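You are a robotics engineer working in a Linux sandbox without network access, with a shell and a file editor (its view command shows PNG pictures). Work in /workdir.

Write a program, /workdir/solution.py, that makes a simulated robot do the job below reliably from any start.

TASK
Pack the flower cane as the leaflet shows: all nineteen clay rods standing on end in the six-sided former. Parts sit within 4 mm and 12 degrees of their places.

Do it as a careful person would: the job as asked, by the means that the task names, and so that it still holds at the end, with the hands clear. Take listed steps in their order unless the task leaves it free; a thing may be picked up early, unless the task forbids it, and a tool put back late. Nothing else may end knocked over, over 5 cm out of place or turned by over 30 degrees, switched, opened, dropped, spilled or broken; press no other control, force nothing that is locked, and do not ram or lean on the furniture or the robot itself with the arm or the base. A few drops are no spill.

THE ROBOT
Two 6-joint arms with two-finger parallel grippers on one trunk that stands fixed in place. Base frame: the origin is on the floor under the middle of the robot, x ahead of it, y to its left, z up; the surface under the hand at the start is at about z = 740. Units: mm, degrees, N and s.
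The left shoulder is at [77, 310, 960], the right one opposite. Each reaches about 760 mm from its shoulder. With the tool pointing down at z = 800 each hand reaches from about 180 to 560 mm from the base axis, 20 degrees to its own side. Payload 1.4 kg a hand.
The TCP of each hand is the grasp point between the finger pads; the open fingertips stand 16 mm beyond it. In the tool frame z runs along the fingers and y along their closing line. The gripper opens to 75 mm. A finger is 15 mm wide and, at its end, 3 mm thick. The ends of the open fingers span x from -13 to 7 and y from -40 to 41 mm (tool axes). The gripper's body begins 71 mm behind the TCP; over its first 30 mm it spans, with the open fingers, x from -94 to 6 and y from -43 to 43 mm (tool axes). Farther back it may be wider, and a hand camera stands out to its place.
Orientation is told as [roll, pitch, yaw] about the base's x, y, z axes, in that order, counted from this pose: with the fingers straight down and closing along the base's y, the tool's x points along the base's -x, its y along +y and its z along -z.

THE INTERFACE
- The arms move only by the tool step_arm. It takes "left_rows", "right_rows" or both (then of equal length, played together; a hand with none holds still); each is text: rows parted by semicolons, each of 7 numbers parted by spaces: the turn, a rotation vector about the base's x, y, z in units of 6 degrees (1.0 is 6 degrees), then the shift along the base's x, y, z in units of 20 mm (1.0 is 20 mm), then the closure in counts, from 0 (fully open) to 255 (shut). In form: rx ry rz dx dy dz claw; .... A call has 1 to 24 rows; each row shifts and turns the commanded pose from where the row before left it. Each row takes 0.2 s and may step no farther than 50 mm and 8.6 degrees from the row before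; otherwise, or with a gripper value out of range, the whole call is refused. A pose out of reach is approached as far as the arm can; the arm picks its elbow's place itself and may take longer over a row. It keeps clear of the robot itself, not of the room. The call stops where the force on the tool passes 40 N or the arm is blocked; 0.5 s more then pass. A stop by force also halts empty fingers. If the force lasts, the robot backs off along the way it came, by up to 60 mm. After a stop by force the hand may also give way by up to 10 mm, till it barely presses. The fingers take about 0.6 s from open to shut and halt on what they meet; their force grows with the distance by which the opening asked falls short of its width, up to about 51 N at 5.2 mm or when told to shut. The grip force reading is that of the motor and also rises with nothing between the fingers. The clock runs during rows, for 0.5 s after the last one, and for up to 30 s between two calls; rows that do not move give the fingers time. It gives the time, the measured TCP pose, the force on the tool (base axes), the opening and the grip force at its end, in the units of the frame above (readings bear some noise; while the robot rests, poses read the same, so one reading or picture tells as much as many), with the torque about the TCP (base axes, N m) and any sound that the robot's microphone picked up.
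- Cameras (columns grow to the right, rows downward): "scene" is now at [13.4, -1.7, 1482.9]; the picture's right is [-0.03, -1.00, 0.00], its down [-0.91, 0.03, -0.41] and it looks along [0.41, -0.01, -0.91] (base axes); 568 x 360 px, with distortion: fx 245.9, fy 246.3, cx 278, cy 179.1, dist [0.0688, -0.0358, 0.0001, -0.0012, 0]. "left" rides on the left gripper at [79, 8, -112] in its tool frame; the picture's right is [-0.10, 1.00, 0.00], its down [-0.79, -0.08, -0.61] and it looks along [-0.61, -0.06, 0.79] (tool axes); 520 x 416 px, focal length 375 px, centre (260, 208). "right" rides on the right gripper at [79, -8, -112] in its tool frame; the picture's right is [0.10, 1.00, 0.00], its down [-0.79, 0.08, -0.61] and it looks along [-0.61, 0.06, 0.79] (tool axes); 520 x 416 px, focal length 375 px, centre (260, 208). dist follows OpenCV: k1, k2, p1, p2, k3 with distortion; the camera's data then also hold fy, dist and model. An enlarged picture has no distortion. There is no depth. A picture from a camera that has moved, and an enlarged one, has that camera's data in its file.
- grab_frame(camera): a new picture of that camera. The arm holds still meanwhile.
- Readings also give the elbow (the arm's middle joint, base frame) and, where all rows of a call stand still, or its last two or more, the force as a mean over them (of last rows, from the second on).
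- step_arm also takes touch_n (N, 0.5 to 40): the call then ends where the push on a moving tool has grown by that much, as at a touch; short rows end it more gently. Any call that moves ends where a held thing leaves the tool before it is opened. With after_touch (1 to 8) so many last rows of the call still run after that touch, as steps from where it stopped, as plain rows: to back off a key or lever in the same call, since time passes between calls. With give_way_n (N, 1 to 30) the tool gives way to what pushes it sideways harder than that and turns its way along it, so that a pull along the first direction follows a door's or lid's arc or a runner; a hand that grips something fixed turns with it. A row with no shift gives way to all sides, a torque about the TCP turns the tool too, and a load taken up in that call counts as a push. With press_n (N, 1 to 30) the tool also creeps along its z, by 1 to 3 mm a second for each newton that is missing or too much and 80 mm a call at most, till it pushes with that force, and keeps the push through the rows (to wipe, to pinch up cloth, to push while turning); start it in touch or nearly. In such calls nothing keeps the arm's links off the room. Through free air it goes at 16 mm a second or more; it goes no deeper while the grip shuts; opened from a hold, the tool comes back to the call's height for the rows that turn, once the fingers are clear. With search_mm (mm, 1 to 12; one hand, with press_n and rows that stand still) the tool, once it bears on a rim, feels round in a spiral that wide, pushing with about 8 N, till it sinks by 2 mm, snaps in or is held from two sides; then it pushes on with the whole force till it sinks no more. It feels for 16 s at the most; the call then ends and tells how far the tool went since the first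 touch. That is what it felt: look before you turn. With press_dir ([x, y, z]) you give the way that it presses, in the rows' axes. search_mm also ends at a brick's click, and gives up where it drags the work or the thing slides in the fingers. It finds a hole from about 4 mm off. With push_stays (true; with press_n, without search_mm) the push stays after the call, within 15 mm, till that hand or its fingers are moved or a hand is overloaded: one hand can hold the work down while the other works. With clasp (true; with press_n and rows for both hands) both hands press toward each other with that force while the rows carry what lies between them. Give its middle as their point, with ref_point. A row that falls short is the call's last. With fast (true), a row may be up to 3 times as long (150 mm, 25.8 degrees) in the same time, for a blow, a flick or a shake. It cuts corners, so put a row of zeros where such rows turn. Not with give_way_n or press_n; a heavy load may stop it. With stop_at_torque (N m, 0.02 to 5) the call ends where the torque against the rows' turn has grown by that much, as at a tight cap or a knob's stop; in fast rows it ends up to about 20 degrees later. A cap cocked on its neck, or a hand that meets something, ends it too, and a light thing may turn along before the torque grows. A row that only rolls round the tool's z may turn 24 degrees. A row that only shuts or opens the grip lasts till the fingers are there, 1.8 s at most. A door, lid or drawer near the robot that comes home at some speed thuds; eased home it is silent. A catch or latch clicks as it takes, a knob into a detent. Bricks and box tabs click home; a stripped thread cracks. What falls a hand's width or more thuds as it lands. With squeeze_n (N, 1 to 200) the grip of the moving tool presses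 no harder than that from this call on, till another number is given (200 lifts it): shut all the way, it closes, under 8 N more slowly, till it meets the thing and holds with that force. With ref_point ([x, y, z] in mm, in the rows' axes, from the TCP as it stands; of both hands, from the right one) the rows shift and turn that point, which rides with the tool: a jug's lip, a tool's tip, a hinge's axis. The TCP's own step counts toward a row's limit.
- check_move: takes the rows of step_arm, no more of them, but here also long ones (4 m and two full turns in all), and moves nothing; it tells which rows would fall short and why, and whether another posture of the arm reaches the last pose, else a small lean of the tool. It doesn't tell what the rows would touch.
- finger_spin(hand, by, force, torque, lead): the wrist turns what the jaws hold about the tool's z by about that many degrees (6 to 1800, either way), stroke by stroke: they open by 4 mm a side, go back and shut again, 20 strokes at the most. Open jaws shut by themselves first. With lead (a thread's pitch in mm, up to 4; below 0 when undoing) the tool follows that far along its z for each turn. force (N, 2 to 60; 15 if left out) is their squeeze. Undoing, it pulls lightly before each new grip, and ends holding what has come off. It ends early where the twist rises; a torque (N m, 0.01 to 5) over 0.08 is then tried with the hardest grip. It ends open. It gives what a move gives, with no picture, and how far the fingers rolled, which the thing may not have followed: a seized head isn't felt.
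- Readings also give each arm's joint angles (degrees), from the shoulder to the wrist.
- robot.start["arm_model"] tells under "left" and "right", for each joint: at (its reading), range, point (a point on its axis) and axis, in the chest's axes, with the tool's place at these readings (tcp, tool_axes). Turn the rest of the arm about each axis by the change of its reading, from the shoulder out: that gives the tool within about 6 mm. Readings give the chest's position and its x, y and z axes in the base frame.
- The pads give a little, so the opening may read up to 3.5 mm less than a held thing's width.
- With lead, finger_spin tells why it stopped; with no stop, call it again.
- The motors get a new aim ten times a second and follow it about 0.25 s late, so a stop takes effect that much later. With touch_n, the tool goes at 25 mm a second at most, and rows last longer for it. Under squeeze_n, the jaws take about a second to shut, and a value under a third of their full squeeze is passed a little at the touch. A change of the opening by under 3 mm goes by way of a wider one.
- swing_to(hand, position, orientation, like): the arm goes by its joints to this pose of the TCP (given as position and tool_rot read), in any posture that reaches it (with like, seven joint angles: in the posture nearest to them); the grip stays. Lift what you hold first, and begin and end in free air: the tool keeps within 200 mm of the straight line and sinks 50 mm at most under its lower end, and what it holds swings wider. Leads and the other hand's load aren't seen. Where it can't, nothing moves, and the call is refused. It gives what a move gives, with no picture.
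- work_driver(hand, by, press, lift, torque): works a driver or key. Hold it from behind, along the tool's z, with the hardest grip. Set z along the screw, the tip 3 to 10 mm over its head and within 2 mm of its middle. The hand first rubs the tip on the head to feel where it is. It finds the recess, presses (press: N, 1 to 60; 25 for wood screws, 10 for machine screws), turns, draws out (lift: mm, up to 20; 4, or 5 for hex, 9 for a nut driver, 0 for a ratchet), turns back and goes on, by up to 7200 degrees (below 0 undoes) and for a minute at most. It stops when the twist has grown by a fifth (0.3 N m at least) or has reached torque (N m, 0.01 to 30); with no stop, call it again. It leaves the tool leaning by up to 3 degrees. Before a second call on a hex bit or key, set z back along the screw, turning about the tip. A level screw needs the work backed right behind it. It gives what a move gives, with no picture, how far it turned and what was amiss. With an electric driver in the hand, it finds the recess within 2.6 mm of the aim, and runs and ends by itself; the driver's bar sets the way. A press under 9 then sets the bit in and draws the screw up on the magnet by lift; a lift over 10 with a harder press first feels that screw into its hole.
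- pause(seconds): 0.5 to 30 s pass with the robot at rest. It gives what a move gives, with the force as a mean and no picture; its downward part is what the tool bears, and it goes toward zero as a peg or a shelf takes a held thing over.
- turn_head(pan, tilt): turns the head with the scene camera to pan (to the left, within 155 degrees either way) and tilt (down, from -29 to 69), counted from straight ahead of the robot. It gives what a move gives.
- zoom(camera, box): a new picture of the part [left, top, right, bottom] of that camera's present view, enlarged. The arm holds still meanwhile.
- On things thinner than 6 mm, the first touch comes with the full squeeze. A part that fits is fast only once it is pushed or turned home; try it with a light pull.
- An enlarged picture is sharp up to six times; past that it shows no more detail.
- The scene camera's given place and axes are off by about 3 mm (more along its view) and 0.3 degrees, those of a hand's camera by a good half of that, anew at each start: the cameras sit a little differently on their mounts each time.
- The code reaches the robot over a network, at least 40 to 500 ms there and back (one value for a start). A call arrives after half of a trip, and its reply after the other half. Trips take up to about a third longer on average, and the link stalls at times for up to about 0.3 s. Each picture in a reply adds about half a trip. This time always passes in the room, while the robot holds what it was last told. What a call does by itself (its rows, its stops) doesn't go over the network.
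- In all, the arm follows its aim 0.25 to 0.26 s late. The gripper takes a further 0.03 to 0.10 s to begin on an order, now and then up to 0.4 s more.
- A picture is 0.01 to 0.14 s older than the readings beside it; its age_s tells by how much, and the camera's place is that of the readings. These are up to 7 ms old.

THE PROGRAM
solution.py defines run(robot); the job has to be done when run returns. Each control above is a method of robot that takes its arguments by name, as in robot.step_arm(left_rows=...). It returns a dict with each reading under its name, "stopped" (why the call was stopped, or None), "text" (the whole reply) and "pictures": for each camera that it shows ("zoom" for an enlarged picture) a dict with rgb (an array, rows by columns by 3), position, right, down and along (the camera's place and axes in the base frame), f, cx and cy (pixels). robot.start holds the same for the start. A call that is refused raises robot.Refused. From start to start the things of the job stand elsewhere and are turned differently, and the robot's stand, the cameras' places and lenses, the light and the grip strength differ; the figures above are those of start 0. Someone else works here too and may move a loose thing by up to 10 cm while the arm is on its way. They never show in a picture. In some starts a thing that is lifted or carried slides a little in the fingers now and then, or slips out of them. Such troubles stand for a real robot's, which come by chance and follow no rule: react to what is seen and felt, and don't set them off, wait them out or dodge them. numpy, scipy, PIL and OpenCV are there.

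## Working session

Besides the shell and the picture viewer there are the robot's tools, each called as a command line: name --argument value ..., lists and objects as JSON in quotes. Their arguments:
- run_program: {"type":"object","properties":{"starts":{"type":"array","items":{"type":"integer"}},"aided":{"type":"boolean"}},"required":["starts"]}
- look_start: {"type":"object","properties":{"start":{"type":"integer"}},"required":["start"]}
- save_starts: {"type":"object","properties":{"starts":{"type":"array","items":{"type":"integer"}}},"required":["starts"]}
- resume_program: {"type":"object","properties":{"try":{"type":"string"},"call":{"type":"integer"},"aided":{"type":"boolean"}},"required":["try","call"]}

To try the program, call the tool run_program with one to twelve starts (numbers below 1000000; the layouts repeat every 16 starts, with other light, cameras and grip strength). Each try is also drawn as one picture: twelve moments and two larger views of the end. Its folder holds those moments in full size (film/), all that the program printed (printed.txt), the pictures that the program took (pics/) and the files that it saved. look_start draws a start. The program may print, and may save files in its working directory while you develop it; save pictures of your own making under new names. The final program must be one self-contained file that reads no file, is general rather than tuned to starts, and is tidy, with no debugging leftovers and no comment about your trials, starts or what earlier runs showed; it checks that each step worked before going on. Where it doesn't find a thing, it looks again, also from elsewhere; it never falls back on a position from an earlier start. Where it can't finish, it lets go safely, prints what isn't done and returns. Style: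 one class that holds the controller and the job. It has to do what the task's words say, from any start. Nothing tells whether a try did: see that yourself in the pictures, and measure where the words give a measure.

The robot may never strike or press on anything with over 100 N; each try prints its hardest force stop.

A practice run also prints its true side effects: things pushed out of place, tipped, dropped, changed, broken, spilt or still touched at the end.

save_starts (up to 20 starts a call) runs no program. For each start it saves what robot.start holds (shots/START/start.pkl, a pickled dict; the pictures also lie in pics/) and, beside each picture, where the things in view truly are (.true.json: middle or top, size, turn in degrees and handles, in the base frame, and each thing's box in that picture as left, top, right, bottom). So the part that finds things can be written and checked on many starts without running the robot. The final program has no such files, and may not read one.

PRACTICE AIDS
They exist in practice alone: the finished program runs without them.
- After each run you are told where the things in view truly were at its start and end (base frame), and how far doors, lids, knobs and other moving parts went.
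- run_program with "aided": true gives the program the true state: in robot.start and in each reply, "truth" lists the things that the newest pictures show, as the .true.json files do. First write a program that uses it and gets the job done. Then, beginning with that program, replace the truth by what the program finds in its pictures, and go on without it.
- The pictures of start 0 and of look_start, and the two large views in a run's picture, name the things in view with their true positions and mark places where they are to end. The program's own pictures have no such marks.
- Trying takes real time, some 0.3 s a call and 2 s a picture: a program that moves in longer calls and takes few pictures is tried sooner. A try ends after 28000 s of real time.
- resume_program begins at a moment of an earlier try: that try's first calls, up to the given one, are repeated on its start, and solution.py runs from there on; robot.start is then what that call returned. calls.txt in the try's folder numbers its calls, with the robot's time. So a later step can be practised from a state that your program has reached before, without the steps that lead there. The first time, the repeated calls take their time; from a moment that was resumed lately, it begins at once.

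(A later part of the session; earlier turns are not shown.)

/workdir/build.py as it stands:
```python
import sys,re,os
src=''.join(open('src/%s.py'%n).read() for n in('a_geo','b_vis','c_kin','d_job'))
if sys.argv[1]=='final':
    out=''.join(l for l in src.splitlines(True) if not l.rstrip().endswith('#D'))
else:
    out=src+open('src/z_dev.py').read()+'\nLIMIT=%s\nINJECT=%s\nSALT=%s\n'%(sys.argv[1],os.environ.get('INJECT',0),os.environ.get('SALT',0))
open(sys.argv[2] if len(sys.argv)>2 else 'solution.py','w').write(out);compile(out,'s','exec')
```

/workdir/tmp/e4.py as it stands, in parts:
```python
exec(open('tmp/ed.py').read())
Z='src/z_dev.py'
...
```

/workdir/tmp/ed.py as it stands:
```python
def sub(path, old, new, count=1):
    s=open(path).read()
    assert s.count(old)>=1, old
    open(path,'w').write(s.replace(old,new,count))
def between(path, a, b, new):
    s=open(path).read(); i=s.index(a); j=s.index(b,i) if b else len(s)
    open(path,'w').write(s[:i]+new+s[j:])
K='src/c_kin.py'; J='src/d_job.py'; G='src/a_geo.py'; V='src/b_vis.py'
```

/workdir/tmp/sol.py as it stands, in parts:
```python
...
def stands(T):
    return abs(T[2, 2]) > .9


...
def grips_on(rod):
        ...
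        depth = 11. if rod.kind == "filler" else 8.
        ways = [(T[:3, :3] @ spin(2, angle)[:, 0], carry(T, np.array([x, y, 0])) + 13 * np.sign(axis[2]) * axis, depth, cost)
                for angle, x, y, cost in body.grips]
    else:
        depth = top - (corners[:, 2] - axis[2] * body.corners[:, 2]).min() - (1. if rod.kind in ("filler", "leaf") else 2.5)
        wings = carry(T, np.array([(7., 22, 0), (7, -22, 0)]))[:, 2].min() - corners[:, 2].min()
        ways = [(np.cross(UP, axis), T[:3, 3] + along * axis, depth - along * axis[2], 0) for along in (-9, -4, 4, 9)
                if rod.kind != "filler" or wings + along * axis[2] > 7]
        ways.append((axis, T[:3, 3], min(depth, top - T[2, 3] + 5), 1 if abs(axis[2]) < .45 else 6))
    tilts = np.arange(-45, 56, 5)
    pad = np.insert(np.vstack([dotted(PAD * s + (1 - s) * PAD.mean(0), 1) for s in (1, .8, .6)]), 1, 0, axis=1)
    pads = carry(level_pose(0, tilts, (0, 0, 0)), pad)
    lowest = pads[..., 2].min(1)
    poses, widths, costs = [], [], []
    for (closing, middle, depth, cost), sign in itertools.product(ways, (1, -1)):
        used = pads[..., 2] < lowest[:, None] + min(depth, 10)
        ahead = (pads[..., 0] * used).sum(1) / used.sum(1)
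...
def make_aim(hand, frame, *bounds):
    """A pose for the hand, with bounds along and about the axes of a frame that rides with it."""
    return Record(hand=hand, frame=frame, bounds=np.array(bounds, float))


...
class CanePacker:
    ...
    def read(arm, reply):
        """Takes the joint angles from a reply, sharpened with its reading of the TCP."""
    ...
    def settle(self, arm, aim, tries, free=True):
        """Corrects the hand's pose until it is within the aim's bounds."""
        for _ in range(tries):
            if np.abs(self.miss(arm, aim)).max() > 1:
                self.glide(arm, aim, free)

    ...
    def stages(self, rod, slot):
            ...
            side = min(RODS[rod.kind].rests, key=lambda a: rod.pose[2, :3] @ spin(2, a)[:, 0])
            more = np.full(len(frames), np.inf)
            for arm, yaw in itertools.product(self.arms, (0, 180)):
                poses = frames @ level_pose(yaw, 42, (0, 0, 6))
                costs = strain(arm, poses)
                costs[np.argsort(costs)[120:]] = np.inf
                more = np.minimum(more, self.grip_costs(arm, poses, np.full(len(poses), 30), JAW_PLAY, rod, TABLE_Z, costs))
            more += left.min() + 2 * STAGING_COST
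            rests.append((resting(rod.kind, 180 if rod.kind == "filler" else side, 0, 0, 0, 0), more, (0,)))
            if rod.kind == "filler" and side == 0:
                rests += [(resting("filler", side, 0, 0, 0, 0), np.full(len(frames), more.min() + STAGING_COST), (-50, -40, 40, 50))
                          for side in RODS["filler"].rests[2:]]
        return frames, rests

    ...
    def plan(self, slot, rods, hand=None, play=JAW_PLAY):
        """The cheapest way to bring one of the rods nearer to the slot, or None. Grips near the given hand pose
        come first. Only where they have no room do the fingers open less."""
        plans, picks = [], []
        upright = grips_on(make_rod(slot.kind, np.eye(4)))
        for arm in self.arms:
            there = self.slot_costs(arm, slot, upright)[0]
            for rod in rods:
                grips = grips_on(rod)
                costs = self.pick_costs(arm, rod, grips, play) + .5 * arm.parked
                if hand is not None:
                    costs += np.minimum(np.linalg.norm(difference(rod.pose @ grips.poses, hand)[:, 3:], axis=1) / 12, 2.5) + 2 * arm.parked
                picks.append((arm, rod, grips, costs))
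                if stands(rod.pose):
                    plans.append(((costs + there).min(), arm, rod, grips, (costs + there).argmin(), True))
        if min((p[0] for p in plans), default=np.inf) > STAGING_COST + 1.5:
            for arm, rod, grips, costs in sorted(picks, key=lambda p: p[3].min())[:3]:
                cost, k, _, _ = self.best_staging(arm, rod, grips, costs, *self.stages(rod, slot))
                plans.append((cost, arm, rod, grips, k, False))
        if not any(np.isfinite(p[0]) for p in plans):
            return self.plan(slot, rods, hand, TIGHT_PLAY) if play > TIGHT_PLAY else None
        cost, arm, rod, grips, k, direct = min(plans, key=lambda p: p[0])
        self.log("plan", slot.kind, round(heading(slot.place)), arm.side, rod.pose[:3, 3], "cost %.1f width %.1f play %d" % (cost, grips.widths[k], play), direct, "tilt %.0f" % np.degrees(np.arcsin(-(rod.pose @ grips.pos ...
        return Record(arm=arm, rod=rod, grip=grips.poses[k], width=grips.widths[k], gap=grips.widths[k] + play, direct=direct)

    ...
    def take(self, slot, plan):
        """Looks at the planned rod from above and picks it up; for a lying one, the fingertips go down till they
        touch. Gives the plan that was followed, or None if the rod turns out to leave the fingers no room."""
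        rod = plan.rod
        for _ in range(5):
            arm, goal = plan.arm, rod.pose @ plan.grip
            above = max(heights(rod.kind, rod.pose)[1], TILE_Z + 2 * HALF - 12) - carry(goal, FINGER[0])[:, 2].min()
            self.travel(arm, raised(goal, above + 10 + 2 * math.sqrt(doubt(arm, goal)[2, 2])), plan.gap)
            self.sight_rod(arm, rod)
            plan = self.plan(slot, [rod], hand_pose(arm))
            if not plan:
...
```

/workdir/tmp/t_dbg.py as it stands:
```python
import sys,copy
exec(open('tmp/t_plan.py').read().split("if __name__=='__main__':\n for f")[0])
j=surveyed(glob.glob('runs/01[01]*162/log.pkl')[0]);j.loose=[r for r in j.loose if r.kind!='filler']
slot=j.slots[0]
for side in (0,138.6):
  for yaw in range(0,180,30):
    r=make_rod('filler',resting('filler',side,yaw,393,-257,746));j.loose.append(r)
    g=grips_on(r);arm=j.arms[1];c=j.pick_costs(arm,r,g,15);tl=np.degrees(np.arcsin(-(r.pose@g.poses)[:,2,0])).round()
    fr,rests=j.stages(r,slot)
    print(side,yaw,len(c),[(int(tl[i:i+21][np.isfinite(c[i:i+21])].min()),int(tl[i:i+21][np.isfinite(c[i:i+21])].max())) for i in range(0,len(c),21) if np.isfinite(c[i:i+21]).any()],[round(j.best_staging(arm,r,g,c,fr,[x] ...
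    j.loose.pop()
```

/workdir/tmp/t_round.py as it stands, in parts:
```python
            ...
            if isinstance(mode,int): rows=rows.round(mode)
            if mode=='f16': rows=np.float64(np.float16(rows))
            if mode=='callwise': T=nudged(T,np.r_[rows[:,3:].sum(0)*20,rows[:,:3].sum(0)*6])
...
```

```bash
cd /workdir && cat > tmp/e1.py <<'EOF'
exec(open('tmp/ed.py').read())
sub(K, 'min(depth, top - T[2, 3] + 5), 1 if', 'top - T[2, 3] + 2, 1 if')
sub(J, '(-50, -40, 40, 50))', '(-55, -45, 45, 55))')
sub(J, '''rod.kind == "filler" else side, 0, 0, 0, 0), more, (0,)))''', '''rod.kind == "filler" else side, 0, 0, 0, 0), more,
                          (0, -12, 12) if rod.kind == "filler" else (0,)))''')
sub(J, '''        if stands(rod.pose):
            self.settle(arm, make_aim(goal, level''', '''        if stands(rod.pose) or abs(plan.grip[2, 1]) > .3:
            self.settle(arm, make_aim(goal, level''')
sub(J, '''picks it up; for a lying one, the fingertips go down till they
        touch. Gives the plan that was followed, or None if the rod turns out to leave the fingers no room."""''', '''picks it up; across a lying one, the fingertips go down till
        they touch. Gives the plan that was followed, or None if the rod turns out to leave the fingers no room."""''')
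EOF
python tmp/e1.py; python build.py 19 tmp/sol.py; python tmp/t_dbg.py 2>&1 | sed 's/np.float64//g' | cut -c1-100;  (timeout 500 python tmp/t_lie.py 0 filler filler filler > tmp/o0.txt 2>&1 &  timeout 500 python tmp/t_lie.py 1 filler filler filler > tmp/o1.txt 2>&1; wait); cat tmp/o0.txt tmp/o1.txt | grep -v " 180.0" | cut -c1-130
```

```text
0 0 42 [(-25, 35), (-30, 45)] [inf, inf, inf, (26.3), inf] [(1.8), (1.8), (11.0), (15.5), (15.5)]
0 30 42 [(-30, 45), (-40, 15)] [inf, inf, inf, inf, (25.6)] [(1.8), (1.8), (11.0), (15.5), (15.5)]
0 60 42 [(-30, 45)] [inf, inf, inf, inf, (25.5)] [(1.8), (1.8), (11.0), (15.5), (15.5)]
0 90 42 [(-25, 45)] [inf, inf, inf, inf, (25.2)] [(1.8), (1.8), (11.0), (15.5), (15.5)]
0 120 42 [(-30, 45)] [inf, inf, inf, inf, (25.3)] [(1.8), (1.8), (11.0), (15.5), (15.5)]
0 150 42 [(-30, 35), (-25, -20)] [inf, inf, inf, inf, inf] [(1.8), (1.8), (11.0), (15.5), (15.5)]
138.6 0 42 [(-25, 35), (-35, 50)] [inf, inf, (17.2)] [(1.8), (1.8), (11.0)]
138.6 30 42 [(-30, 50), (-40, 15)] [inf, inf, (18.2)] [(1.8), (1.8), (11.0)]
138.6 60 42 [(-30, 50)] [inf, inf, (18.2)] [(1.8), (1.8), (11.0)]
138.6 90 42 [(-25, 50)] [inf, inf, (18.1)] [(1.8), (1.8), (11.0)]
138.6 120 42 [(-30, 50)] [inf, inf, (18.1)] [(1.8), (1.8), (11.0)]
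138.6 150 42 [(-30, 35), (-30, -20)] [inf, inf, (18.2)] [(1.8), (1.8), (11.0)]
101 filler -138.6 [ 455. -302.  756.] R25w34>[180]R40w44(8)>R0w14 6s
101 filler 0.0 [ 460. -427.  753.] R45w34(55)>[138]R20w34>[180]R40w44(8)>R0w14 8s
110 filler 0.0 [ 455. -186.  753.] R45w34(55)>[-138]R20w34>[180]L45w44(4)>L20w14 10s
110 filler 138.6 [ 490. -176.  756.] R20w34>[180]L45w44(4)>L20w14 8s
110 filler -138.6 [422. -45. 756.] R25w34>[180]L45w44(4)>L10w14 8s
136 filler 138.6 [ 567. -224.  756.] R25w34>[180]R45w44(4)>R40w14 8s
136 filler 0.0 [ 557. -229.  753.] FAIL 3s
136 filler 0.0 [516. -77. 753.] FAIL 3s
160 filler 0.0 [ 539. -376.  753.] FAIL 3s
162 filler -138.6 [ 382. -301.  756.] R20w34>[180]R45w44(4)>R5w14 6s
162 filler 0.0 [ 294. -351.  753.] R-40w34(55)>[138]R-10w34>[180]R45w44(4)>R5w14 7s
162 filler 0.0 [ 338. -213.  753.] R-40w34(55)>[-138]R-10w34>[180]R45w44(4)>R0w14 8s
166 filler 138.6 [ 452. -343.  756.] R-10w34>[180]R40w44(8)>R0w14 6s
166 filler 138.6 [ 510. -292.  756.] R25w34>[180]R40w44(8)>R0w14 6s
166 filler 0.0 [ 518. -393.  753.] R40w34(55)>[-138]R5w34>[180]R40w44(8)>R0w14 8s
170 filler 138.6 [ 519. -293.  756.] R25w34>[180]R45w44(4)>R10w14 8s
170 filler 0.0 [ 494. -181.  753.] R45w34(55)>[138]R25w34>[180]R45w44(4)>R10w14 13s
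170 filler 0.0 [ 609. -285.  753.] FAIL 3s
173 filler 0.0 [ 549. -276.  753.] R45w34(55)>[-138]R25w34>[180]R45w44(4)>R15w14 11s
103 filler 0.0 [ 519. -161.  753.] R45w34(55)>[-138]R5w34>[180]L45w44(4)>L15w14 9s
103 filler 138.6 [ 375. -231.  756.] R25w34>[180]L45w44(4)>R25w14 8s
103 filler 0.0 [ 465. -187.  753.] R45w34(55)>[-138]R5w34>[180]L45w44(4)>L25w14 9s
124 filler -138.6 [ 456. -241.  756.] R-5w34>[180]R-35w44(8)>R15w14 7s
124 filler 0.0 [ 546. -310.  753.] R45w34(55)>[138]R25w34>[180]R45w44(4)>R0w14 8s
147 filler 0.0 [ 380. -231.  753.] R-40w34(55)>[-138]R-10w34>[180]R-35w44(8)>R35w14 12s
147 filler -138.6 [ 404. -296.  756.] R-10w34>[180]R-35w44(8)>R30w14 9s
147 filler 0.0 [ 430. -299.  753.] R-40w34(55)>[138]R-10w34>[180]R-35w44(8)>R0w14>R0w14>R0w14>R0w14>LOOP 14s
161 filler 0.0 [ 453. -213.  753.] R45w34(55)>[138]R5w34>[180]R40w44(8)>R10w14 12s
161 filler 0.0 [ 446. -214.  753.] R45w34(55)>[138]R5w34>[180]R40w44(8)>R0w14 11s
161 filler 0.0 [ 449. -215.  753.] R45w34(55)>[138]R5w34>[180]R40w44(8)>L30w14 11s
164 filler 138.6 [ 497. -190.  756.] R25w34>[180]L45w44(4)>L25w14 8s
164 filler 138.6 [ 337. -246.  756.] R-10w34>[180]L45w44(4)>L25w14 8s
164 filler 138.6 [ 428. -248.  756.] R-10w34>[180]L45w44(4)>R25w14 8s
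169 filler 0.0 [ 539. -400.  753.] R40w34(55)>[138]R5w34>[180]R45w44(4)>R10w14 11s
169 filler 0.0 [ 520. -276.  753.] FAIL 3s
169 filler 0.0 [ 572. -277.  753.] R45w34(55)>[138]R20w34>[180]R45w44(4)>R0w14 11s
171 filler 0.0 [ 449. -425.  753.] FAIL 2s
171 filler 0.0 [ 501. -413.  753.] R45w34(55)>[-138]R20w34>[180]R45w44(4)>R0w14 8s
171 filler 0.0 [ 483. -361.  753.] R45w34(55)>[-138]R20w34>[180]R45w44(4)>R0w14 8s
175 filler 138.6 [ 435. -306.  756.] R10w34(12)>[180]L45w44(4)>R0w14 9s
175 filler -138.6 [ 528. -289.  756.] R20w34>[180]R45w44(4)>R10w14 9s
175 filler 0.0 [ 428. -203.  753.] R45w34(55)>[-138]R20w34>[180]R45w44(4)>L30w14 12s
```

```bash
cd /workdir && wc -l src/*.py && cat src/d_job.py
```

```text
   315 src/a_geo.py
   447 src/b_vis.py
   195 src/c_kin.py
  1046 src/d_job.py
    63 src/z_dev.py
  2066 total


# ---------------------------------------------------------------- the job

SQUEEZE = 6.
EMPTY_GAP = 5.
JAW_PLAY, TIGHT_PLAY = 15., 9.
STAGING_COST = 4.5
SETBACKS = 30

# For each kind: how far beyond its place a rod is pushed outward, and by how much it may fall short of that
# or be off to the side when it is let go.
SEATING = {"filler": (.6, 1.1, .65), "leaf": (1., 1.6, .9), "petal": (2., 2., 1.1), "centre": (0., 1.5, 1.5)}

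# A packed rod is mended if it is farther inward, outward, aside or up than this, or more tilted or turned.
# Until the cane is whole, the rods have to leave room for those that follow.
FAULTS = {"filler": (1.5, 4, 3.5, 3, 7, 5), "leaf": (1.5, 4, 3.3, 3, 7, 6), "petal": (1, 4, 3, 3, 7, 7)}
LAST_FAULTS = (3.5, 3.5, 3.5, 3, 9, 11)

# How far outward of its place the fingers centre to pinch a rod, and their gap then: a petal is pinched
# together with the filler behind it.
PINCHES = {"filler": (.6, 14.4), "leaf": (1., 26.9), "petal": (8.7, 33.7)}


def raised(T, by):
    return shift(z=by) @ T


def make_aim(hand, frame, *bounds):
    """A pose for the hand, with bounds along and about the axes of a frame that rides with it."""
    return Record(hand=hand, frame=frame, bounds=np.array(bounds, float))


def make_rod(kind, T):
    """A rod at this pose. It is sure once a hand's camera has measured it there."""
    return Record(kind=kind, pose=right_way_up(T), sure=False)


class CanePacker:
    """Controls both arms and packs the cane. A step that goes wrong raises RuntimeError."""

    def __init__(self, robot):
        self.robot = robot
        self.arms = [self.make_arm("left", 1), self.make_arm("right", -1)]
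        self.former = None
        self.cards, self.clutter, self.spots, self.loose, self.misses = [], np.zeros((0, 3)), [], [], []
        self.setbacks = 0
        self.slots = [Record(kind=kind, place=place, rod=None, mends=0) for kind, place in slot_poses()]

    def make_arm(self, side, sign):
        start = self.robot.start
        arm = Record(side=side, sign=sign, shoulder=np.array([60., 300 * sign, 960]), claw=0, held=None, failures=[],
                     errors=USUAL_ERRORS.copy(), spread=np.diag(ERROR_SPREAD ** 2), lag=USUAL_LAG.copy(),
                     wound=np.zeros(6), gains=np.ones(3), parked=False, calibrated=False)
        self.read(arm, start)
        arm.command = arm.reading.copy()
        tips = forward(arm, arm.reading)[0] @ shift(*TCP_TO_TIPS)
        arm.camera = invert(tips) @ make_view(start["pictures"][side], arm.gains).pose
        return arm

    # ------------------------------------------------------------ moving

    @staticmethod
    def read(arm, reply):
        """Takes the joint angles from a reply, sharpened with its reading of the TCP."""
        j, s = reply[arm.side + "_joint angles"], -arm.sign
        joints = np.array([s * j[0], j[1], j[3] - 90, j[4] - 90, s * (90 - j[5]), -s * j[6]])
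        rotation = Rotation.from_euler("xyz", reply[arm.side + "_tool_rot"], degrees=True).as_matrix()
        told, reckoned = pose(rotation @ FINGERS_DOWN, reply[arm.side + "_position"]), forward(arm, joints)[0]
        weights = np.array([.5, .5, .5, 1, 1, 1])
        J = difference(forward(arm, joints + .01 * np.eye(6))[0], reckoned).T / .01 * weights[:, None]
        arm.reading = joints + np.linalg.solve(J.T @ J + np.eye(6), J.T @ (weights * difference(told, reckoned)))
        arm.gap = reply[arm.side + "_finger_gap"]

    def follow(self, arm, reply, commands):
        """Notes where the arm has got to. A link that wasn't driven stays, while its motor moves in the gear's play."""
        before, lead = arm.reading, commands - link_angles(arm)
        low, high = .8 * arm.lag[::-1] * loading(arm, before)
        self.read(arm, reply)
        arm.command = commands[-1]
        arm.wound = np.where(((lead > low) & (lead < high)).all(0),
                             np.clip(arm.wound + (arm.reading - before) / USUAL_ERRORS[WINDUP], -1, 1),
                             np.tanh((arm.command - arm.reading) / GEAR_PLAY))
        self.forget(arm, difference(forward(arm, arm.reading)[0], forward(arm, before)[0]))
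        self.time = reply["time"]  #D

    def resync(self, arm):
        """Sets the commanded pose outright to where the arm rests, since rows only add to it and their sum drifts."""
        command = link_angles(arm) + arm.lag.mean(0)
        T = forward(arm, command)[0]
        angles = Rotation.from_matrix(T[:3, :3] @ FINGERS_DOWN).as_euler("xyz", degrees=True)
        try:
            reply = self.robot.swing_to(hand=arm.side, position=T[:3, 3].tolist(), orientation=angles.tolist())
            self.follow(arm, reply, command[None])
        except self.robot.Refused as refusal:
            print(f"The {arm.side} arm keeps its command: {refusal}")

    def send(self, arm, commands, **options):
        """Plays joint commands as rows of step_arm."""
        path = [arm.command]
        for command in commands:
            step = difference(forward(arm, command)[0], forward(arm, path[-1])[0])
            count = 1 + int(max(np.linalg.norm(step[:3]) / 44, np.linalg.norm(step[3:]) / 7.8))
            path += list(np.linspace(path[-1], command, count + 1)[1:])
        for first in range(0, len(path) - 1, 24):
            batch = np.array(path[first:first + 25])
            tools = forward(arm, batch)[0]
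            steps = difference(tools[1:], tools[:-1])
            rows = ";".join(" ".join(f"{v:.5f}" for v in (*step[3:] / 6, *step[:3] / 20)) + f" {arm.claw}" for step in steps)
            reply = self.robot.step_arm(**{arm.side + "_rows": rows}, **options)
            self.follow(arm, reply, batch[1:])
            arm.parked = False
            if reply["stopped"] or np.abs(arm.command - arm.reading).max() > 6:
                self.log("STOP", reply["stopped"], arm.command - arm.reading, reply[arm.side + "_force"], reply["text"][-300:])  #D
                arm.command = arm.reading.copy()
                self.resync(arm)
                raise RuntimeError(f"the {arm.side} arm stopped: {reply['stopped'] or 'it fell short'}")

    @staticmethod
    def forget(arm, step):
        """What was learnt about one posture fades as the hand leaves it."""
        keep = np.ones(len(arm.errors))
        keep[NEARBY] = math.exp(-.01 - np.linalg.norm(step[:3]) / 300 - np.linalg.norm(step[3:]) / 50)
        arm.errors = arm.errors * keep
        arm.spread = arm.spread * np.outer(keep, keep) + np.diag((1 - keep ** 2) * ERROR_SPREAD ** 2)

    @staticmethod
    def route(arm, waypoints, stride):
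        """Link angles, one set a row, from where the arm is through the waypoints."""
        path = [link_angles(arm)]
        for goal in waypoints:
            tools = forward(arm, np.linspace(path[-1], goal, 9))[0]
            steps = difference(tools[1:], tools[:-1])
            size = max(np.linalg.norm(steps[:, :3], axis=1).max() / stride, np.linalg.norm(steps[:, 3:], axis=1).max() / 6.5)
            path += list(np.linspace(path[-1], goal, math.ceil(8 * size) + 2)[1:])

    def move(self, arm, waypoints, stride=34., free=True):
        """Goes through link angles. Each joint is commanded ahead of its goal by its lag, which is learnt
        anew where the arm is free of contact. At the end the lead is eased, so that nothing creeps on."""
        path = self.route(arm, waypoints, stride)
        path = np.vstack([path[:-1], path[-2] + np.outer((.45, .8, 1), path[-1] - path[-2])])
        load = loading(arm, path[-1])
        lag = arm.lag * load
        way, run, leads = np.zeros(6), np.zeros(6), []
        for step in np.diff(path, axis=0):
            run = np.where(step * run < -1e-6, step, run + step)
            way = np.where(np.abs(step) > 1e-3, np.sign(step), way)
            leads.append(np.select([way > 0, way < 0], lag, lag.mean(0)))
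        last = path[-1] + leads[-1]
        eased = last - np.r_[0, np.full(5, .6)] * (leads[-1] - lag.mean(0))
        commands = np.vstack([path[0] + .85 * leads[0], path[1:] + leads, last, last, last, eased])
        self.send(arm, np.clip(commands, JOINT_LIMITS[0] + .3, JOINT_LIMITS[1] - .3))
        self.moves.append((arm.side, run, way, lag, last - link_angles(arm), path[-1] - link_angles(arm), free, path[-1], stride))  #D
        if free:
            arm.lag += .15 * (path[-1] - link_angles(arm)) / load * [run > LEAST_STEP, run < -LEAST_STEP]
            arm.lag = USUAL_LAG * np.clip(arm.lag / USUAL_LAG, .1, 2.4)

    def reach(self, arm, *goals, **options):
        """Moves the hand through these poses."""
        goals = np.array(goals)
        if inverse(arm, tool_pose(arm, goals))[1].min() < 5:
            raise RuntimeError(f"the {arm.side} arm can't reach there")
        self.move(arm, links_for(arm, goals), **options)

    @staticmethod
    def miss(arm, aim):
        """How far the hand is from an aim, as shares of its bounds."""
        here = hand_pose(arm) @ invert(aim.hand) @ aim.frame
        return both(aim.frame[:3, :3]).T @ difference(aim.frame, here) / aim.bounds

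    def glide(self, arm, aim, free=True):
        """A short, exact move by the joints that work in the arm's plane, by the others, or by all. Joints stick
        on short steps, so the hand first rocks a little about the aim's frame to give them a run-up."""
        links, exact = link_angles(arm), links_for(arm, aim.hand)
        frames = hand_pose(arm, exact + np.vstack([np.zeros(6), .01 * np.eye(6)])) @ invert(aim.hand) @ aim.frame
        rates, scale = difference(frames[1:], frames[0]).T / .01, both(aim.frame[:3, :3]).T / aim.bounds[:, None]
        error = scale @ (difference(aim.frame, frames[0]) + rates @ (exact - links))
        plane, choices = both(spin(2, links[0])), []
        for group in (IN_PLANE, 1 - IN_PLANE, np.ones(6)):
            step = np.linalg.lstsq(scale @ rates * group, error, rcond=None)[0]
            scatter = scale @ plane * np.array([.75, .55, .9, .15, .15, .15]) * group[[1, 0, 1, 0, 1, 0]]
            choices.append((((error - scale @ rates @ step) ** 2).sum() + (scatter ** 2).sum(), group, step))
        _, group, step = min(choices, key=lambda c: c[0])
        rocks = np.array(list(itertools.product((0, -1.4, 1.4), (0, -.5, .5, -1, 1), (0, -1.2, 1.2))))
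        backs = np.linalg.solve(rates, plane[:, 3:] @ rocks.T).T * group
        short = np.maximum(1.4 - np.abs(step - backs) / LEAST_STEP, 0) * group
        back = backs[(short @ [1, 1, 1.5, 1, 1, .3] + .15 * np.linalg.norm(rocks, axis=1)).argmin()]
        self.move(arm, [links + back] * 2 * int(back.any()) + [links + step], stride=6, free=free)
        self.log("    glide", step, back, "miss", self.miss(arm, aim) * aim.bounds)  #D

    def settle(self, arm, aim, tries, free=True):
        """Corrects the hand's pose until it is within the aim's bounds."""
        for _ in range(tries):
            if np.abs(self.miss(arm, aim)).max() > 1:
                self.glide(arm, aim, free)

    def jaws(self, arm, gap):
        """Opens the fingers to this gap, or shuts them gently at 0, with the arm at ease."""
        self.send(arm, [link_angles(arm) + (arm.lag * loading(arm, arm.reading)).mean(0)])
        arm.claw = int(np.clip(round(255 * (1 - gap / 75)), 0, 255))
        self.send(arm, np.tile(arm.command, (3, 1)), squeeze_n=SQUEEZE)

    def obstacles(self, without=None):
        """Points on everything that stands on the table."""
        points = [self.clutter] + [carry(rod.pose, RODS[rod.kind].skin)
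                                   for rod in self.rods() if rod is not without]
        if self.former is not None:
            points.append(carry(self.former, FORMER.skin))
        return np.vstack(points)

    def travel(self, arm, goal, gap=None):
        """Takes the hand, with what it holds, to a pose by the lowest way that is clear."""
        for other in self.arms:
            if other is not arm:
                self.park(other)
        self.cross(arm, goal, gap)

    def cross(self, arm, goal, gap=None):
        if gap is not None:
            arm.claw = int(np.clip(round(255 * (1 - gap / 75)), 0, 255))
        solids, points = hand_solids(arm, max(arm.gap, gap or 0)), self.obstacles()
        if arm.held:
            solids.append((carry(arm.held.pose, RODS[arm.held.kind].corners), 0))
        ends, end, found = np.array([hand_pose(arm), goal]), links_for(arm, goal), []
        inward = unit((arm.shoulder - ends[:, :3, 3]) * [1, 1, 0])
        at_ends = clearance(solids, ends, points, TILE_Z)
        for rise, pull in ((0, 0), (20, 0), (40, 10), (70, 30), (40, 70), (110, 70), (90, 140), (160, 160)):
            vias = pose(None, rise * UP + pull * inward) @ ends
            usable = np.isfinite(strain(arm, vias)) & (rise > 0)
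            waypoints = [*links_for(arm, vias)[usable], end]
            poses = hand_pose(arm, self.route(arm, waypoints, 20))
            need = np.minimum(at_ends[:, None] - 2 + .3 * apart(ends[:, None], poses), 16).min(0)
            found.append(((clearance(solids, poses, points, TILE_Z) - need).min(), waypoints))
            if found[-1][0] >= 0:
                break
        self.log("  travel", len(found), round(max(f[0] for f in found), 1), at_ends)  #D
        self.move(arm, max(found, key=lambda f: f[0])[1])

    def park(self, arm):
        if not arm.parked:
            self.cross(arm, level_pose(40 * arm.sign, 0, (170, 520 * arm.sign, 985)))
            arm.parked = True

    def withdraw(self):
        for arm in self.arms:
            self.park(arm)

    # ------------------------------------------------------------ seeing

    def rods(self):
        return self.loose + [slot.rod for slot in self.packed()]

    def packed(self):
        return [slot for slot in self.slots if slot.rod]

    def stock(self, kind):
        return [rod for rod in self.loose if rod.kind == kind]

    def missing(self, kind):
        """How many rods of a kind are known neither in the former nor on the table."""
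        return sum(slot.kind == kind and not slot.rod for slot in self.slots) - len(self.stock(kind))

    def look(self, arm, around=None):
        """A picture from the hand, enlarged round these points of the base frame if any are given."""
        camera = hand_pose(arm) @ arm.camera
        if around is None:
            picture = self.robot.grab_frame(camera=arm.side)["pictures"][arm.side]
        else:
            wide = make_view(self.robot.start["pictures"][arm.side], arm.gains)
            spots = np.clip(pixels(wide, carry(invert(camera), around)), 0, wide.size)
            half = wide.size * np.clip((np.ptp(spots, axis=0) / wide.size).max(), .28, .95) / 2
            middle = np.clip((spots.min(0) + spots.max(0)) / 2, half, wide.size - half)
            frame = np.r_[middle - half, middle + half].astype(int).tolist()
            picture = self.robot.zoom(camera=arm.side, box=frame)["pictures"]["zoom"]
< truncated lines 283-771 >
...       return None
            goal = rod.pose @ plan.grip
            step = difference(goal, hand_pose(arm))
            if plan.arm is arm and np.linalg.norm(step[:2]) < 12 and np.linalg.norm(step[3:]) < 14 and abs(arm.gap - plan.gap) < 3:
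                break
        else:
            raise RuntimeError(f"the {rod.kind} rod can't be approached")
        above = max(heights(rod.kind, rod.pose)[1], TILE_Z + 2 * HALF - 12) - carry(goal, FINGER[0])[:, 2].min()
        level = pose(spin(2, math.degrees(math.atan2(-goal[0, 1], goal[1, 1]))), goal[:3, 3])
        self.resync(arm)
        self.settle(arm, make_aim(raised(goal, above + 5), raised(level, above + 5), 2.5, 1.5, 4, 1.5, 2, 1.5), 3)
        if stands(rod.pose) or abs(plan.grip[2, 1]) > .3:
            self.settle(arm, make_aim(goal, level, 1.6, 1.3, 1.1, 1.2, 2, 1.5), 4)
        else:
            self.settle(arm, make_aim(raised(goal, 6), raised(level, 6), 1.6, 1.6, 2, 1, 2, 1.5), 3, False)
            self.glide(arm, make_aim(raised(goal, -3.5), level, 1.6, 1.6, 1, 1, 2, 1.5), False)
        seat = invert(hand_pose(arm)) @ rod.pose
        self.jaws(arm, 0)
        self.log("  grip", arm.gap, round(plan.width, 1))  #D
        if not plan.width - 6 < arm.gap < plan.width + 4:
            raise RuntimeError(f"the fingers didn't close on the {rod.kind} rod")
        self.loose = [other for other in self.loose if other is not rod]
        planned = invert(plan.grip)
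        planned[[0, 2], 3] = seat[[0, 2], 3]
        arm.held = Record(kind=rod.kind, pose=planned, source=rod)
        self.reach(arm, raised(goal, 20), raised(goal, 45), stride=15)
        if not self.sight_held(arm, True):
            raise RuntimeError(f"the {rod.kind} rod can't be made out in the fingers")
        return plan

    def let_go(self, arm, gap):
        """Opens the fingers to this gap and lifts them clear."""
        hand, arm.held = hand_pose(arm), None
        self.jaws(arm, gap)
        self.reach(arm, raised(hand, 14), raised(hand, 32), stride=12)

    @staticmethod
    def held_grip(arm):
        return Record(poses=invert(arm.held.pose)[None], widths=np.array([arm.gap + .4]), costs=np.zeros(1))

    def set_down(self, arm, slot):
        """Puts the held rod on the table, turned so that it can be taken on toward its slot, or else as it hangs."""
        kind, source = arm.held.kind, arm.held.source
        frames, rests = self.stages(source, slot)
        for hanging in level_pose(0, np.arange(-40, 41, 20), (0, 0, 0)) @ arm.held.pose:
            rest = pose(hanging[:3, :3], -UP * heights(kind, pose(hanging[:3, :3]))[0])
            rests.append((rest, np.full(len(frames), 50 + rest[2, 3]), (0,)))
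        cost, _, place, rest = self.best_staging(arm, source, self.held_grip(arm), np.zeros(1), frames, rests)
        if not np.isfinite(cost):
            raise RuntimeError(f"there is nowhere to put the {kind} rod down")
        self.log("set down", place[:3, 3], round(cost, 1), "stands", stands(rest), "lean", np.linalg.norm(difference(place, rest)[3:]))  #D
        self.travel(arm, raised(place, 45) @ invert(arm.held.pose))
        self.check_held(arm, self.look(arm))
        self.settle(arm, make_aim(raised(place, 8) @ invert(arm.held.pose), raised(place, 8), 4, 4, 4, 1.5, 1.5, 2), 3)
        hand = hand_pose(arm)
        self.reach(arm, raised(hand, TABLE_Z - 2.5 - heights(kind, hand @ arm.held.pose)[0]), stride=4, free=False)
        now, then = (carry(T, RODS[kind].corners) for T in (hand_pose(arm) @ arm.held.pose, rest))
        self.loose.append(make_rod(kind, shift(*(now - then)[now[:, 2].argmin(), :2]) @ rest))
        self.let_go(arm, arm.gap + JAW_PLAY)
        return self.loose[-1]

    def steer(self, arm, place, frame, bounds, tries, free=True):
        """Brings the held rod, or else the hand, to a pose over the former, with a look before and after each
        correction."""
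        for turn in range(tries + 1):
            self.sight_all(arm)
            aim = make_aim(place @ invert(arm.held.pose) if arm.held else place, frame, *np.multiply(bounds, 1 + .1 * turn))
            self.log("  steer", turn, self.miss(arm, aim) * aim.bounds)  #D
            if turn == tries or np.abs(self.miss(arm, aim)).max() <= 1:
                return
            self.settle(arm, aim, 3, free)

    def enter(self, arm, entry, room):
        """Lowers the held rod past its neighbours' tops. Tells whether it went in; if not, it is lifted off them."""
        def frame(place):
            return pose(spin(2, arm.reading[0]), place[:3, 3] - HALF * UP)

        over, inside = raised(entry, 2 * HALF + 5), raised(entry, 2 * HALF - 7)
        side = float(np.clip(.5 * room, .45, 1.1))
        self.steer(arm, over, frame(over), (3, side, 3, .9, 2, 1.2), 4)
        self.glide(arm, make_aim(inside @ invert(arm.held.pose), frame(inside), .6, 1, 1.5, 2, 1, 2), room > 1.8)
        self.sight_all(arm)
        left = difference(hand_pose(arm) @ arm.held.pose, inside)
        self.log("  entered", left)  #D
        if left[2] > 3.6:
            self.reach(arm, raised(hand_pose(arm), 9), stride=6)
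        return left[2] <= 3.6

    def insert(self, arm, slot):
        """Lowers the held rod where its slot has room, seats it outward and lets it go. Tells whether the grip
        allowed that."""
        self.resync(arm)
        for attempt in range(14):
            grip = self.held_grip(arm)
            cost, place, drop = (value[0] for value in self.slot_costs(arm, slot, grip))
            if not (np.isfinite(cost) and 3.5 < grip_depths(grip)[0] < (17 if slot.kind == "filler" else 12)):
                return False
            entry, room, seat = self.way_in(slot, place)
            self.log("insert cost %.1f drop %.1f room %.1f" % (cost, drop, room), (invert(place) @ entry)[:2, 3], (invert(place) @ seat)[:2, 3])  #D
            if not attempt:
                self.travel(arm, raised(entry, 2 * HALF + 12) @ invert(arm.held.pose))
            if self.enter(arm, entry, room):
                break
        else:
            raise RuntimeError(f"the {slot.kind} rod doesn't go in")
        drop = self.slot_costs(arm, slot, self.held_grip(arm))[2][0]
        low, seat = raised(entry, drop + 5), raised(seat, drop)
        self.glide(arm, make_aim(low @ invert(arm.held.pose), low, 1, 1, 1.5, 1.5, 1.5, 1.5), room > 1.8)
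        bounds = (*SEATING[slot.kind][1:], 1.4, 1.5, 1.5, 1.5)
        self.glide(arm, make_aim(seat @ invert(arm.held.pose), seat, *bounds), False)
        self.steer(arm, seat, seat, bounds, 5, False)
        T = hand_pose(arm) @ arm.held.pose
        self.log("  release", difference(invert(place) @ T, np.eye(4)), "depth", grip_depths(self.held_grip(arm)))  #D
        slot.rod = make_rod(slot.kind, pose(spin(2, heading(T)), (*T[:2, 3], FLOOR_Z + HALF)))
        self.let_go(arm, arm.gap + TIGHT_PLAY)
        self.inspect(arm, self.packed())
        return True

    def repack(self, slot):
        """Takes a packed rod out and puts it in anew. Tells whether there was room for that."""
        self.log("MEND repack", slot.kind, round(heading(slot.place)), np.array(self.offset(slot)))  #D
        rod, slot.rod = slot.rod, None
        self.loose.append(rod)
        plan = self.plan(slot, [rod])
        if plan and plan.direct:
            self.fill(slot)
            return True
        slot.rod = self.loose.pop()
        return False

    def mend(self, slot):
        """Rights a packed rod that sits badly. The fingers close across it, centred on where it belongs; or, if
        it stands high or that hasn't helped, their tips press it down."""
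        rod = slot.rod
        slot.mends += 1
        high = heights(slot.kind, rod.pose)[0] > FLOOR_Z + 3
        if slot.kind in ("filler", "leaf") and slot.mends < 3 and self.repack(slot):
            return
        cost, arm, goal, gap = (self.plan_tamp if (high != (slot.mends == 3) or slot.kind == "centre") else self.plan_pinch)(slot)
        if cost > 9:
            return
        self.log("MEND", slot.kind, round(heading(slot.place)), np.array(self.offset(slot)), arm.side, "cost %.1f gap %.1f" % (cost, gap), (invert(self.former @ slot.place) @ goal)[:3, 3], "tilt %.0f" % np.degrees(np.arcsin(-goal[2, 0])))  #D
        frame = pose((self.former @ slot.place)[:3, :3], goal[:3, 3])
        self.travel(arm, raised(goal, 24), gap)
        self.resync(arm)
        self.steer(arm, raised(goal, 17), raised(frame, 17), (1.2, 1.2, 3, 1.5, 1.5, 1.5), 2)
        self.glide(arm, make_aim(goal, frame, .6, 1, 1, 2, 2, 2), False)
        if gap:
            self.settle(arm, make_aim(goal, frame, .9, 2, 1.5, 2, 2, 2), 2, False)
            self.jaws(arm, 0)
            self.log("  pinched", arm.gap, self.miss(arm, make_aim(goal, frame, 1, 1, 1, 1, 1, 1)))  #D
            rod.pose = self.former @ slot.place
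        rod.sure = False
        self.let_go(arm, min(gap, arm.gap + TIGHT_PLAY))
        self.inspect(arm, self.packed())

    # ------------------------------------------------------------ the job as a whole

    def tidy(self):
        """Makes sure that nothing has strayed into the former and that the packed rods sit well. One that can't
        be righted in its slot is to be taken out again."""
        while True:
            self.review([slot for slot in self.packed() if not slot.rod.sure])
            kinds = {slot.kind for slot in self.packed() + self.open_slots()}
            self.search([kind for kind in KINDS if kind in kinds],
                        [(arm, self.former[:3, 3], yaw) for arm, yaw in self.viewpoints()])
            faulty = [slot for slot in self.packed() if slot.rod.sure and self.fault(slot) > 1 and slot.mends < 4]
            if not faulty:
                break
            self.mend(max(faulty, key=self.fault))
        for slot in self.packed():
            if tilt_of(slot.rod.pose) > 12 or apart(slot.rod.pose, self.former @ slot.place) > 6:
                self.loose.append(slot.rod)
                slot.rod, slot.mends = None, 0

    def make_room(self, rods):
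        """Puts away a loose rod that stands in the way of these."""
        def distance(other):
            return min(apart(other.pose, rod.pose) for rod in rods)

        for other in sorted(self.loose, key=distance):
            if 0 < distance(other) < 80:
                slot = next(slot for slot in self.slots if slot.kind == other.kind and not slot.rod)
                plan = self.plan(slot, [other])
                if plan and (plan := self.take(slot, plan)):
                    self.set_down(plan.arm, slot)
                    return
        raise RuntimeError(f"no {rods[0].kind} rod can be taken")

    def fill(self, slot):
        """Brings a rod to the slot, by way of the table where one grip won't do."""
        rods = [rod for rod in self.stock(slot.kind) if apart(rod.pose, self.former) < WALL_OUTER + 10] or self.stock(slot.kind)
        if not rods:
            raise RuntimeError(f"a {slot.kind} rod isn't found")
        for _ in range(8):
            plan = self.plan(slot, rods)
            if not plan:
                self.make_room(rods)
            elif plan := self.take(slot, plan):
                if plan.direct and self.insert(plan.arm, slot):
                    return
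                rods = [self.set_down(plan.arm, slot)]
        raise RuntimeError(f"the {slot.kind} rod can't be brought to its place")

    def free_hands(self):
        """Brings the hands back empty into free air after a step that went wrong. Fingers that are shut on
        something open only where it rests."""
        for arm in self.arms:
            if arm.held and heights(arm.held.kind, hand_pose(arm) @ arm.held.pose)[0] < TABLE_Z + 3:
                arm.held = None
            if arm.claw == 255 and arm.gap > EMPTY_GAP and not arm.held:
                self.jaws(arm, arm.gap + TIGHT_PLAY)
            rise = FLOOR_Z + 85 - hand_pose(arm)[2, 3]
            if rise > 0:
                self.reach(arm, raised(hand_pose(arm), min(rise, 40)), stride=10)
            if arm.gap < EMPTY_GAP:
                arm.held = None
            if arm.held:
                self.sight_held(arm, False)
                self.set_down(arm, next(slot for slot in self.slots if slot.kind == arm.held.kind and not slot.rod))

    def pack(self):
        """Takes stock of the table and the former, packs what is left, and looks the whole cane over."""
        self.survey()
        for arm in self.arms:
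            if not arm.calibrated:
                self.calibrate(arm)
        self.review(self.packed())
        self.tidy()
        while self.open_slots():
            slot = self.next_slot()
            if not self.stock(slot.kind):
                self.search([slot.kind], [(self.arms[y < 0], np.array([x, y, TILE_Z]), 30 * (self.setbacks % 3 - 1))
                                          for y in range(540, -541, -180) for x in (300, 450, 600)])
                self.misses = []
                self.setbacks += 7 * (not self.stock(slot.kind))
            self.fill(slot)
            if not self.open_slots():
                self.review(self.packed())
            self.tidy()

    def attempt(self, *steps):
        """Runs the steps and tells whether they went through. A setback is noted, with where the hands were."""
        try:
            for step in steps:
                step()
            return True
        except (RuntimeError, self.robot.Refused) as trouble:
            print(f"Setback: {trouble}.")
            self.log("TROUBLE", trouble)  #D
            self.setbacks += 1
            for arm in self.arms:
                if not arm.parked:
                    arm.failures.append(hand_pose(arm))
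            return False

    def report(self):
        """Prints what isn't done."""
        undone = []
        for slot in self.slots:
            if not slot.rod:
                undone.append(f"{slot.kind} not packed")
            elif not slot.rod.sure:
                undone.append(f"{slot.kind} not made out in its place")
            elif math.hypot(*self.offset(slot)[:3]) > 4 or math.hypot(*self.offset(slot)[3:]) > 12:
                undone.append(f"{slot.kind} out of its place")
        counts = [f"{undone.count(fault)} x {fault}" for fault in dict.fromkeys(undone)]
        print("Not done: " + "; ".join(counts) + "." if undone else "All nineteen rods stand in their places.")
        self.log("final", np.array([self.offset(s) for s in self.packed()] + [(0, 0, 0, 0, 0)]).__abs__().max(0), "mends", sum(s.mends for s in self.slots), "setbacks", self.setbacks)  #D

    def run(self):
        for arm in self.arms:
            self.resync(arm)
        while self.setbacks < SETBACKS and not self.attempt(self.free_hands, self.pack):
            pass
        for _ in range(4):
            if self.attempt(self.free_hands, self.withdraw):
                break
        self.report()


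def run(robot):
    CanePacker(robot).run()
```

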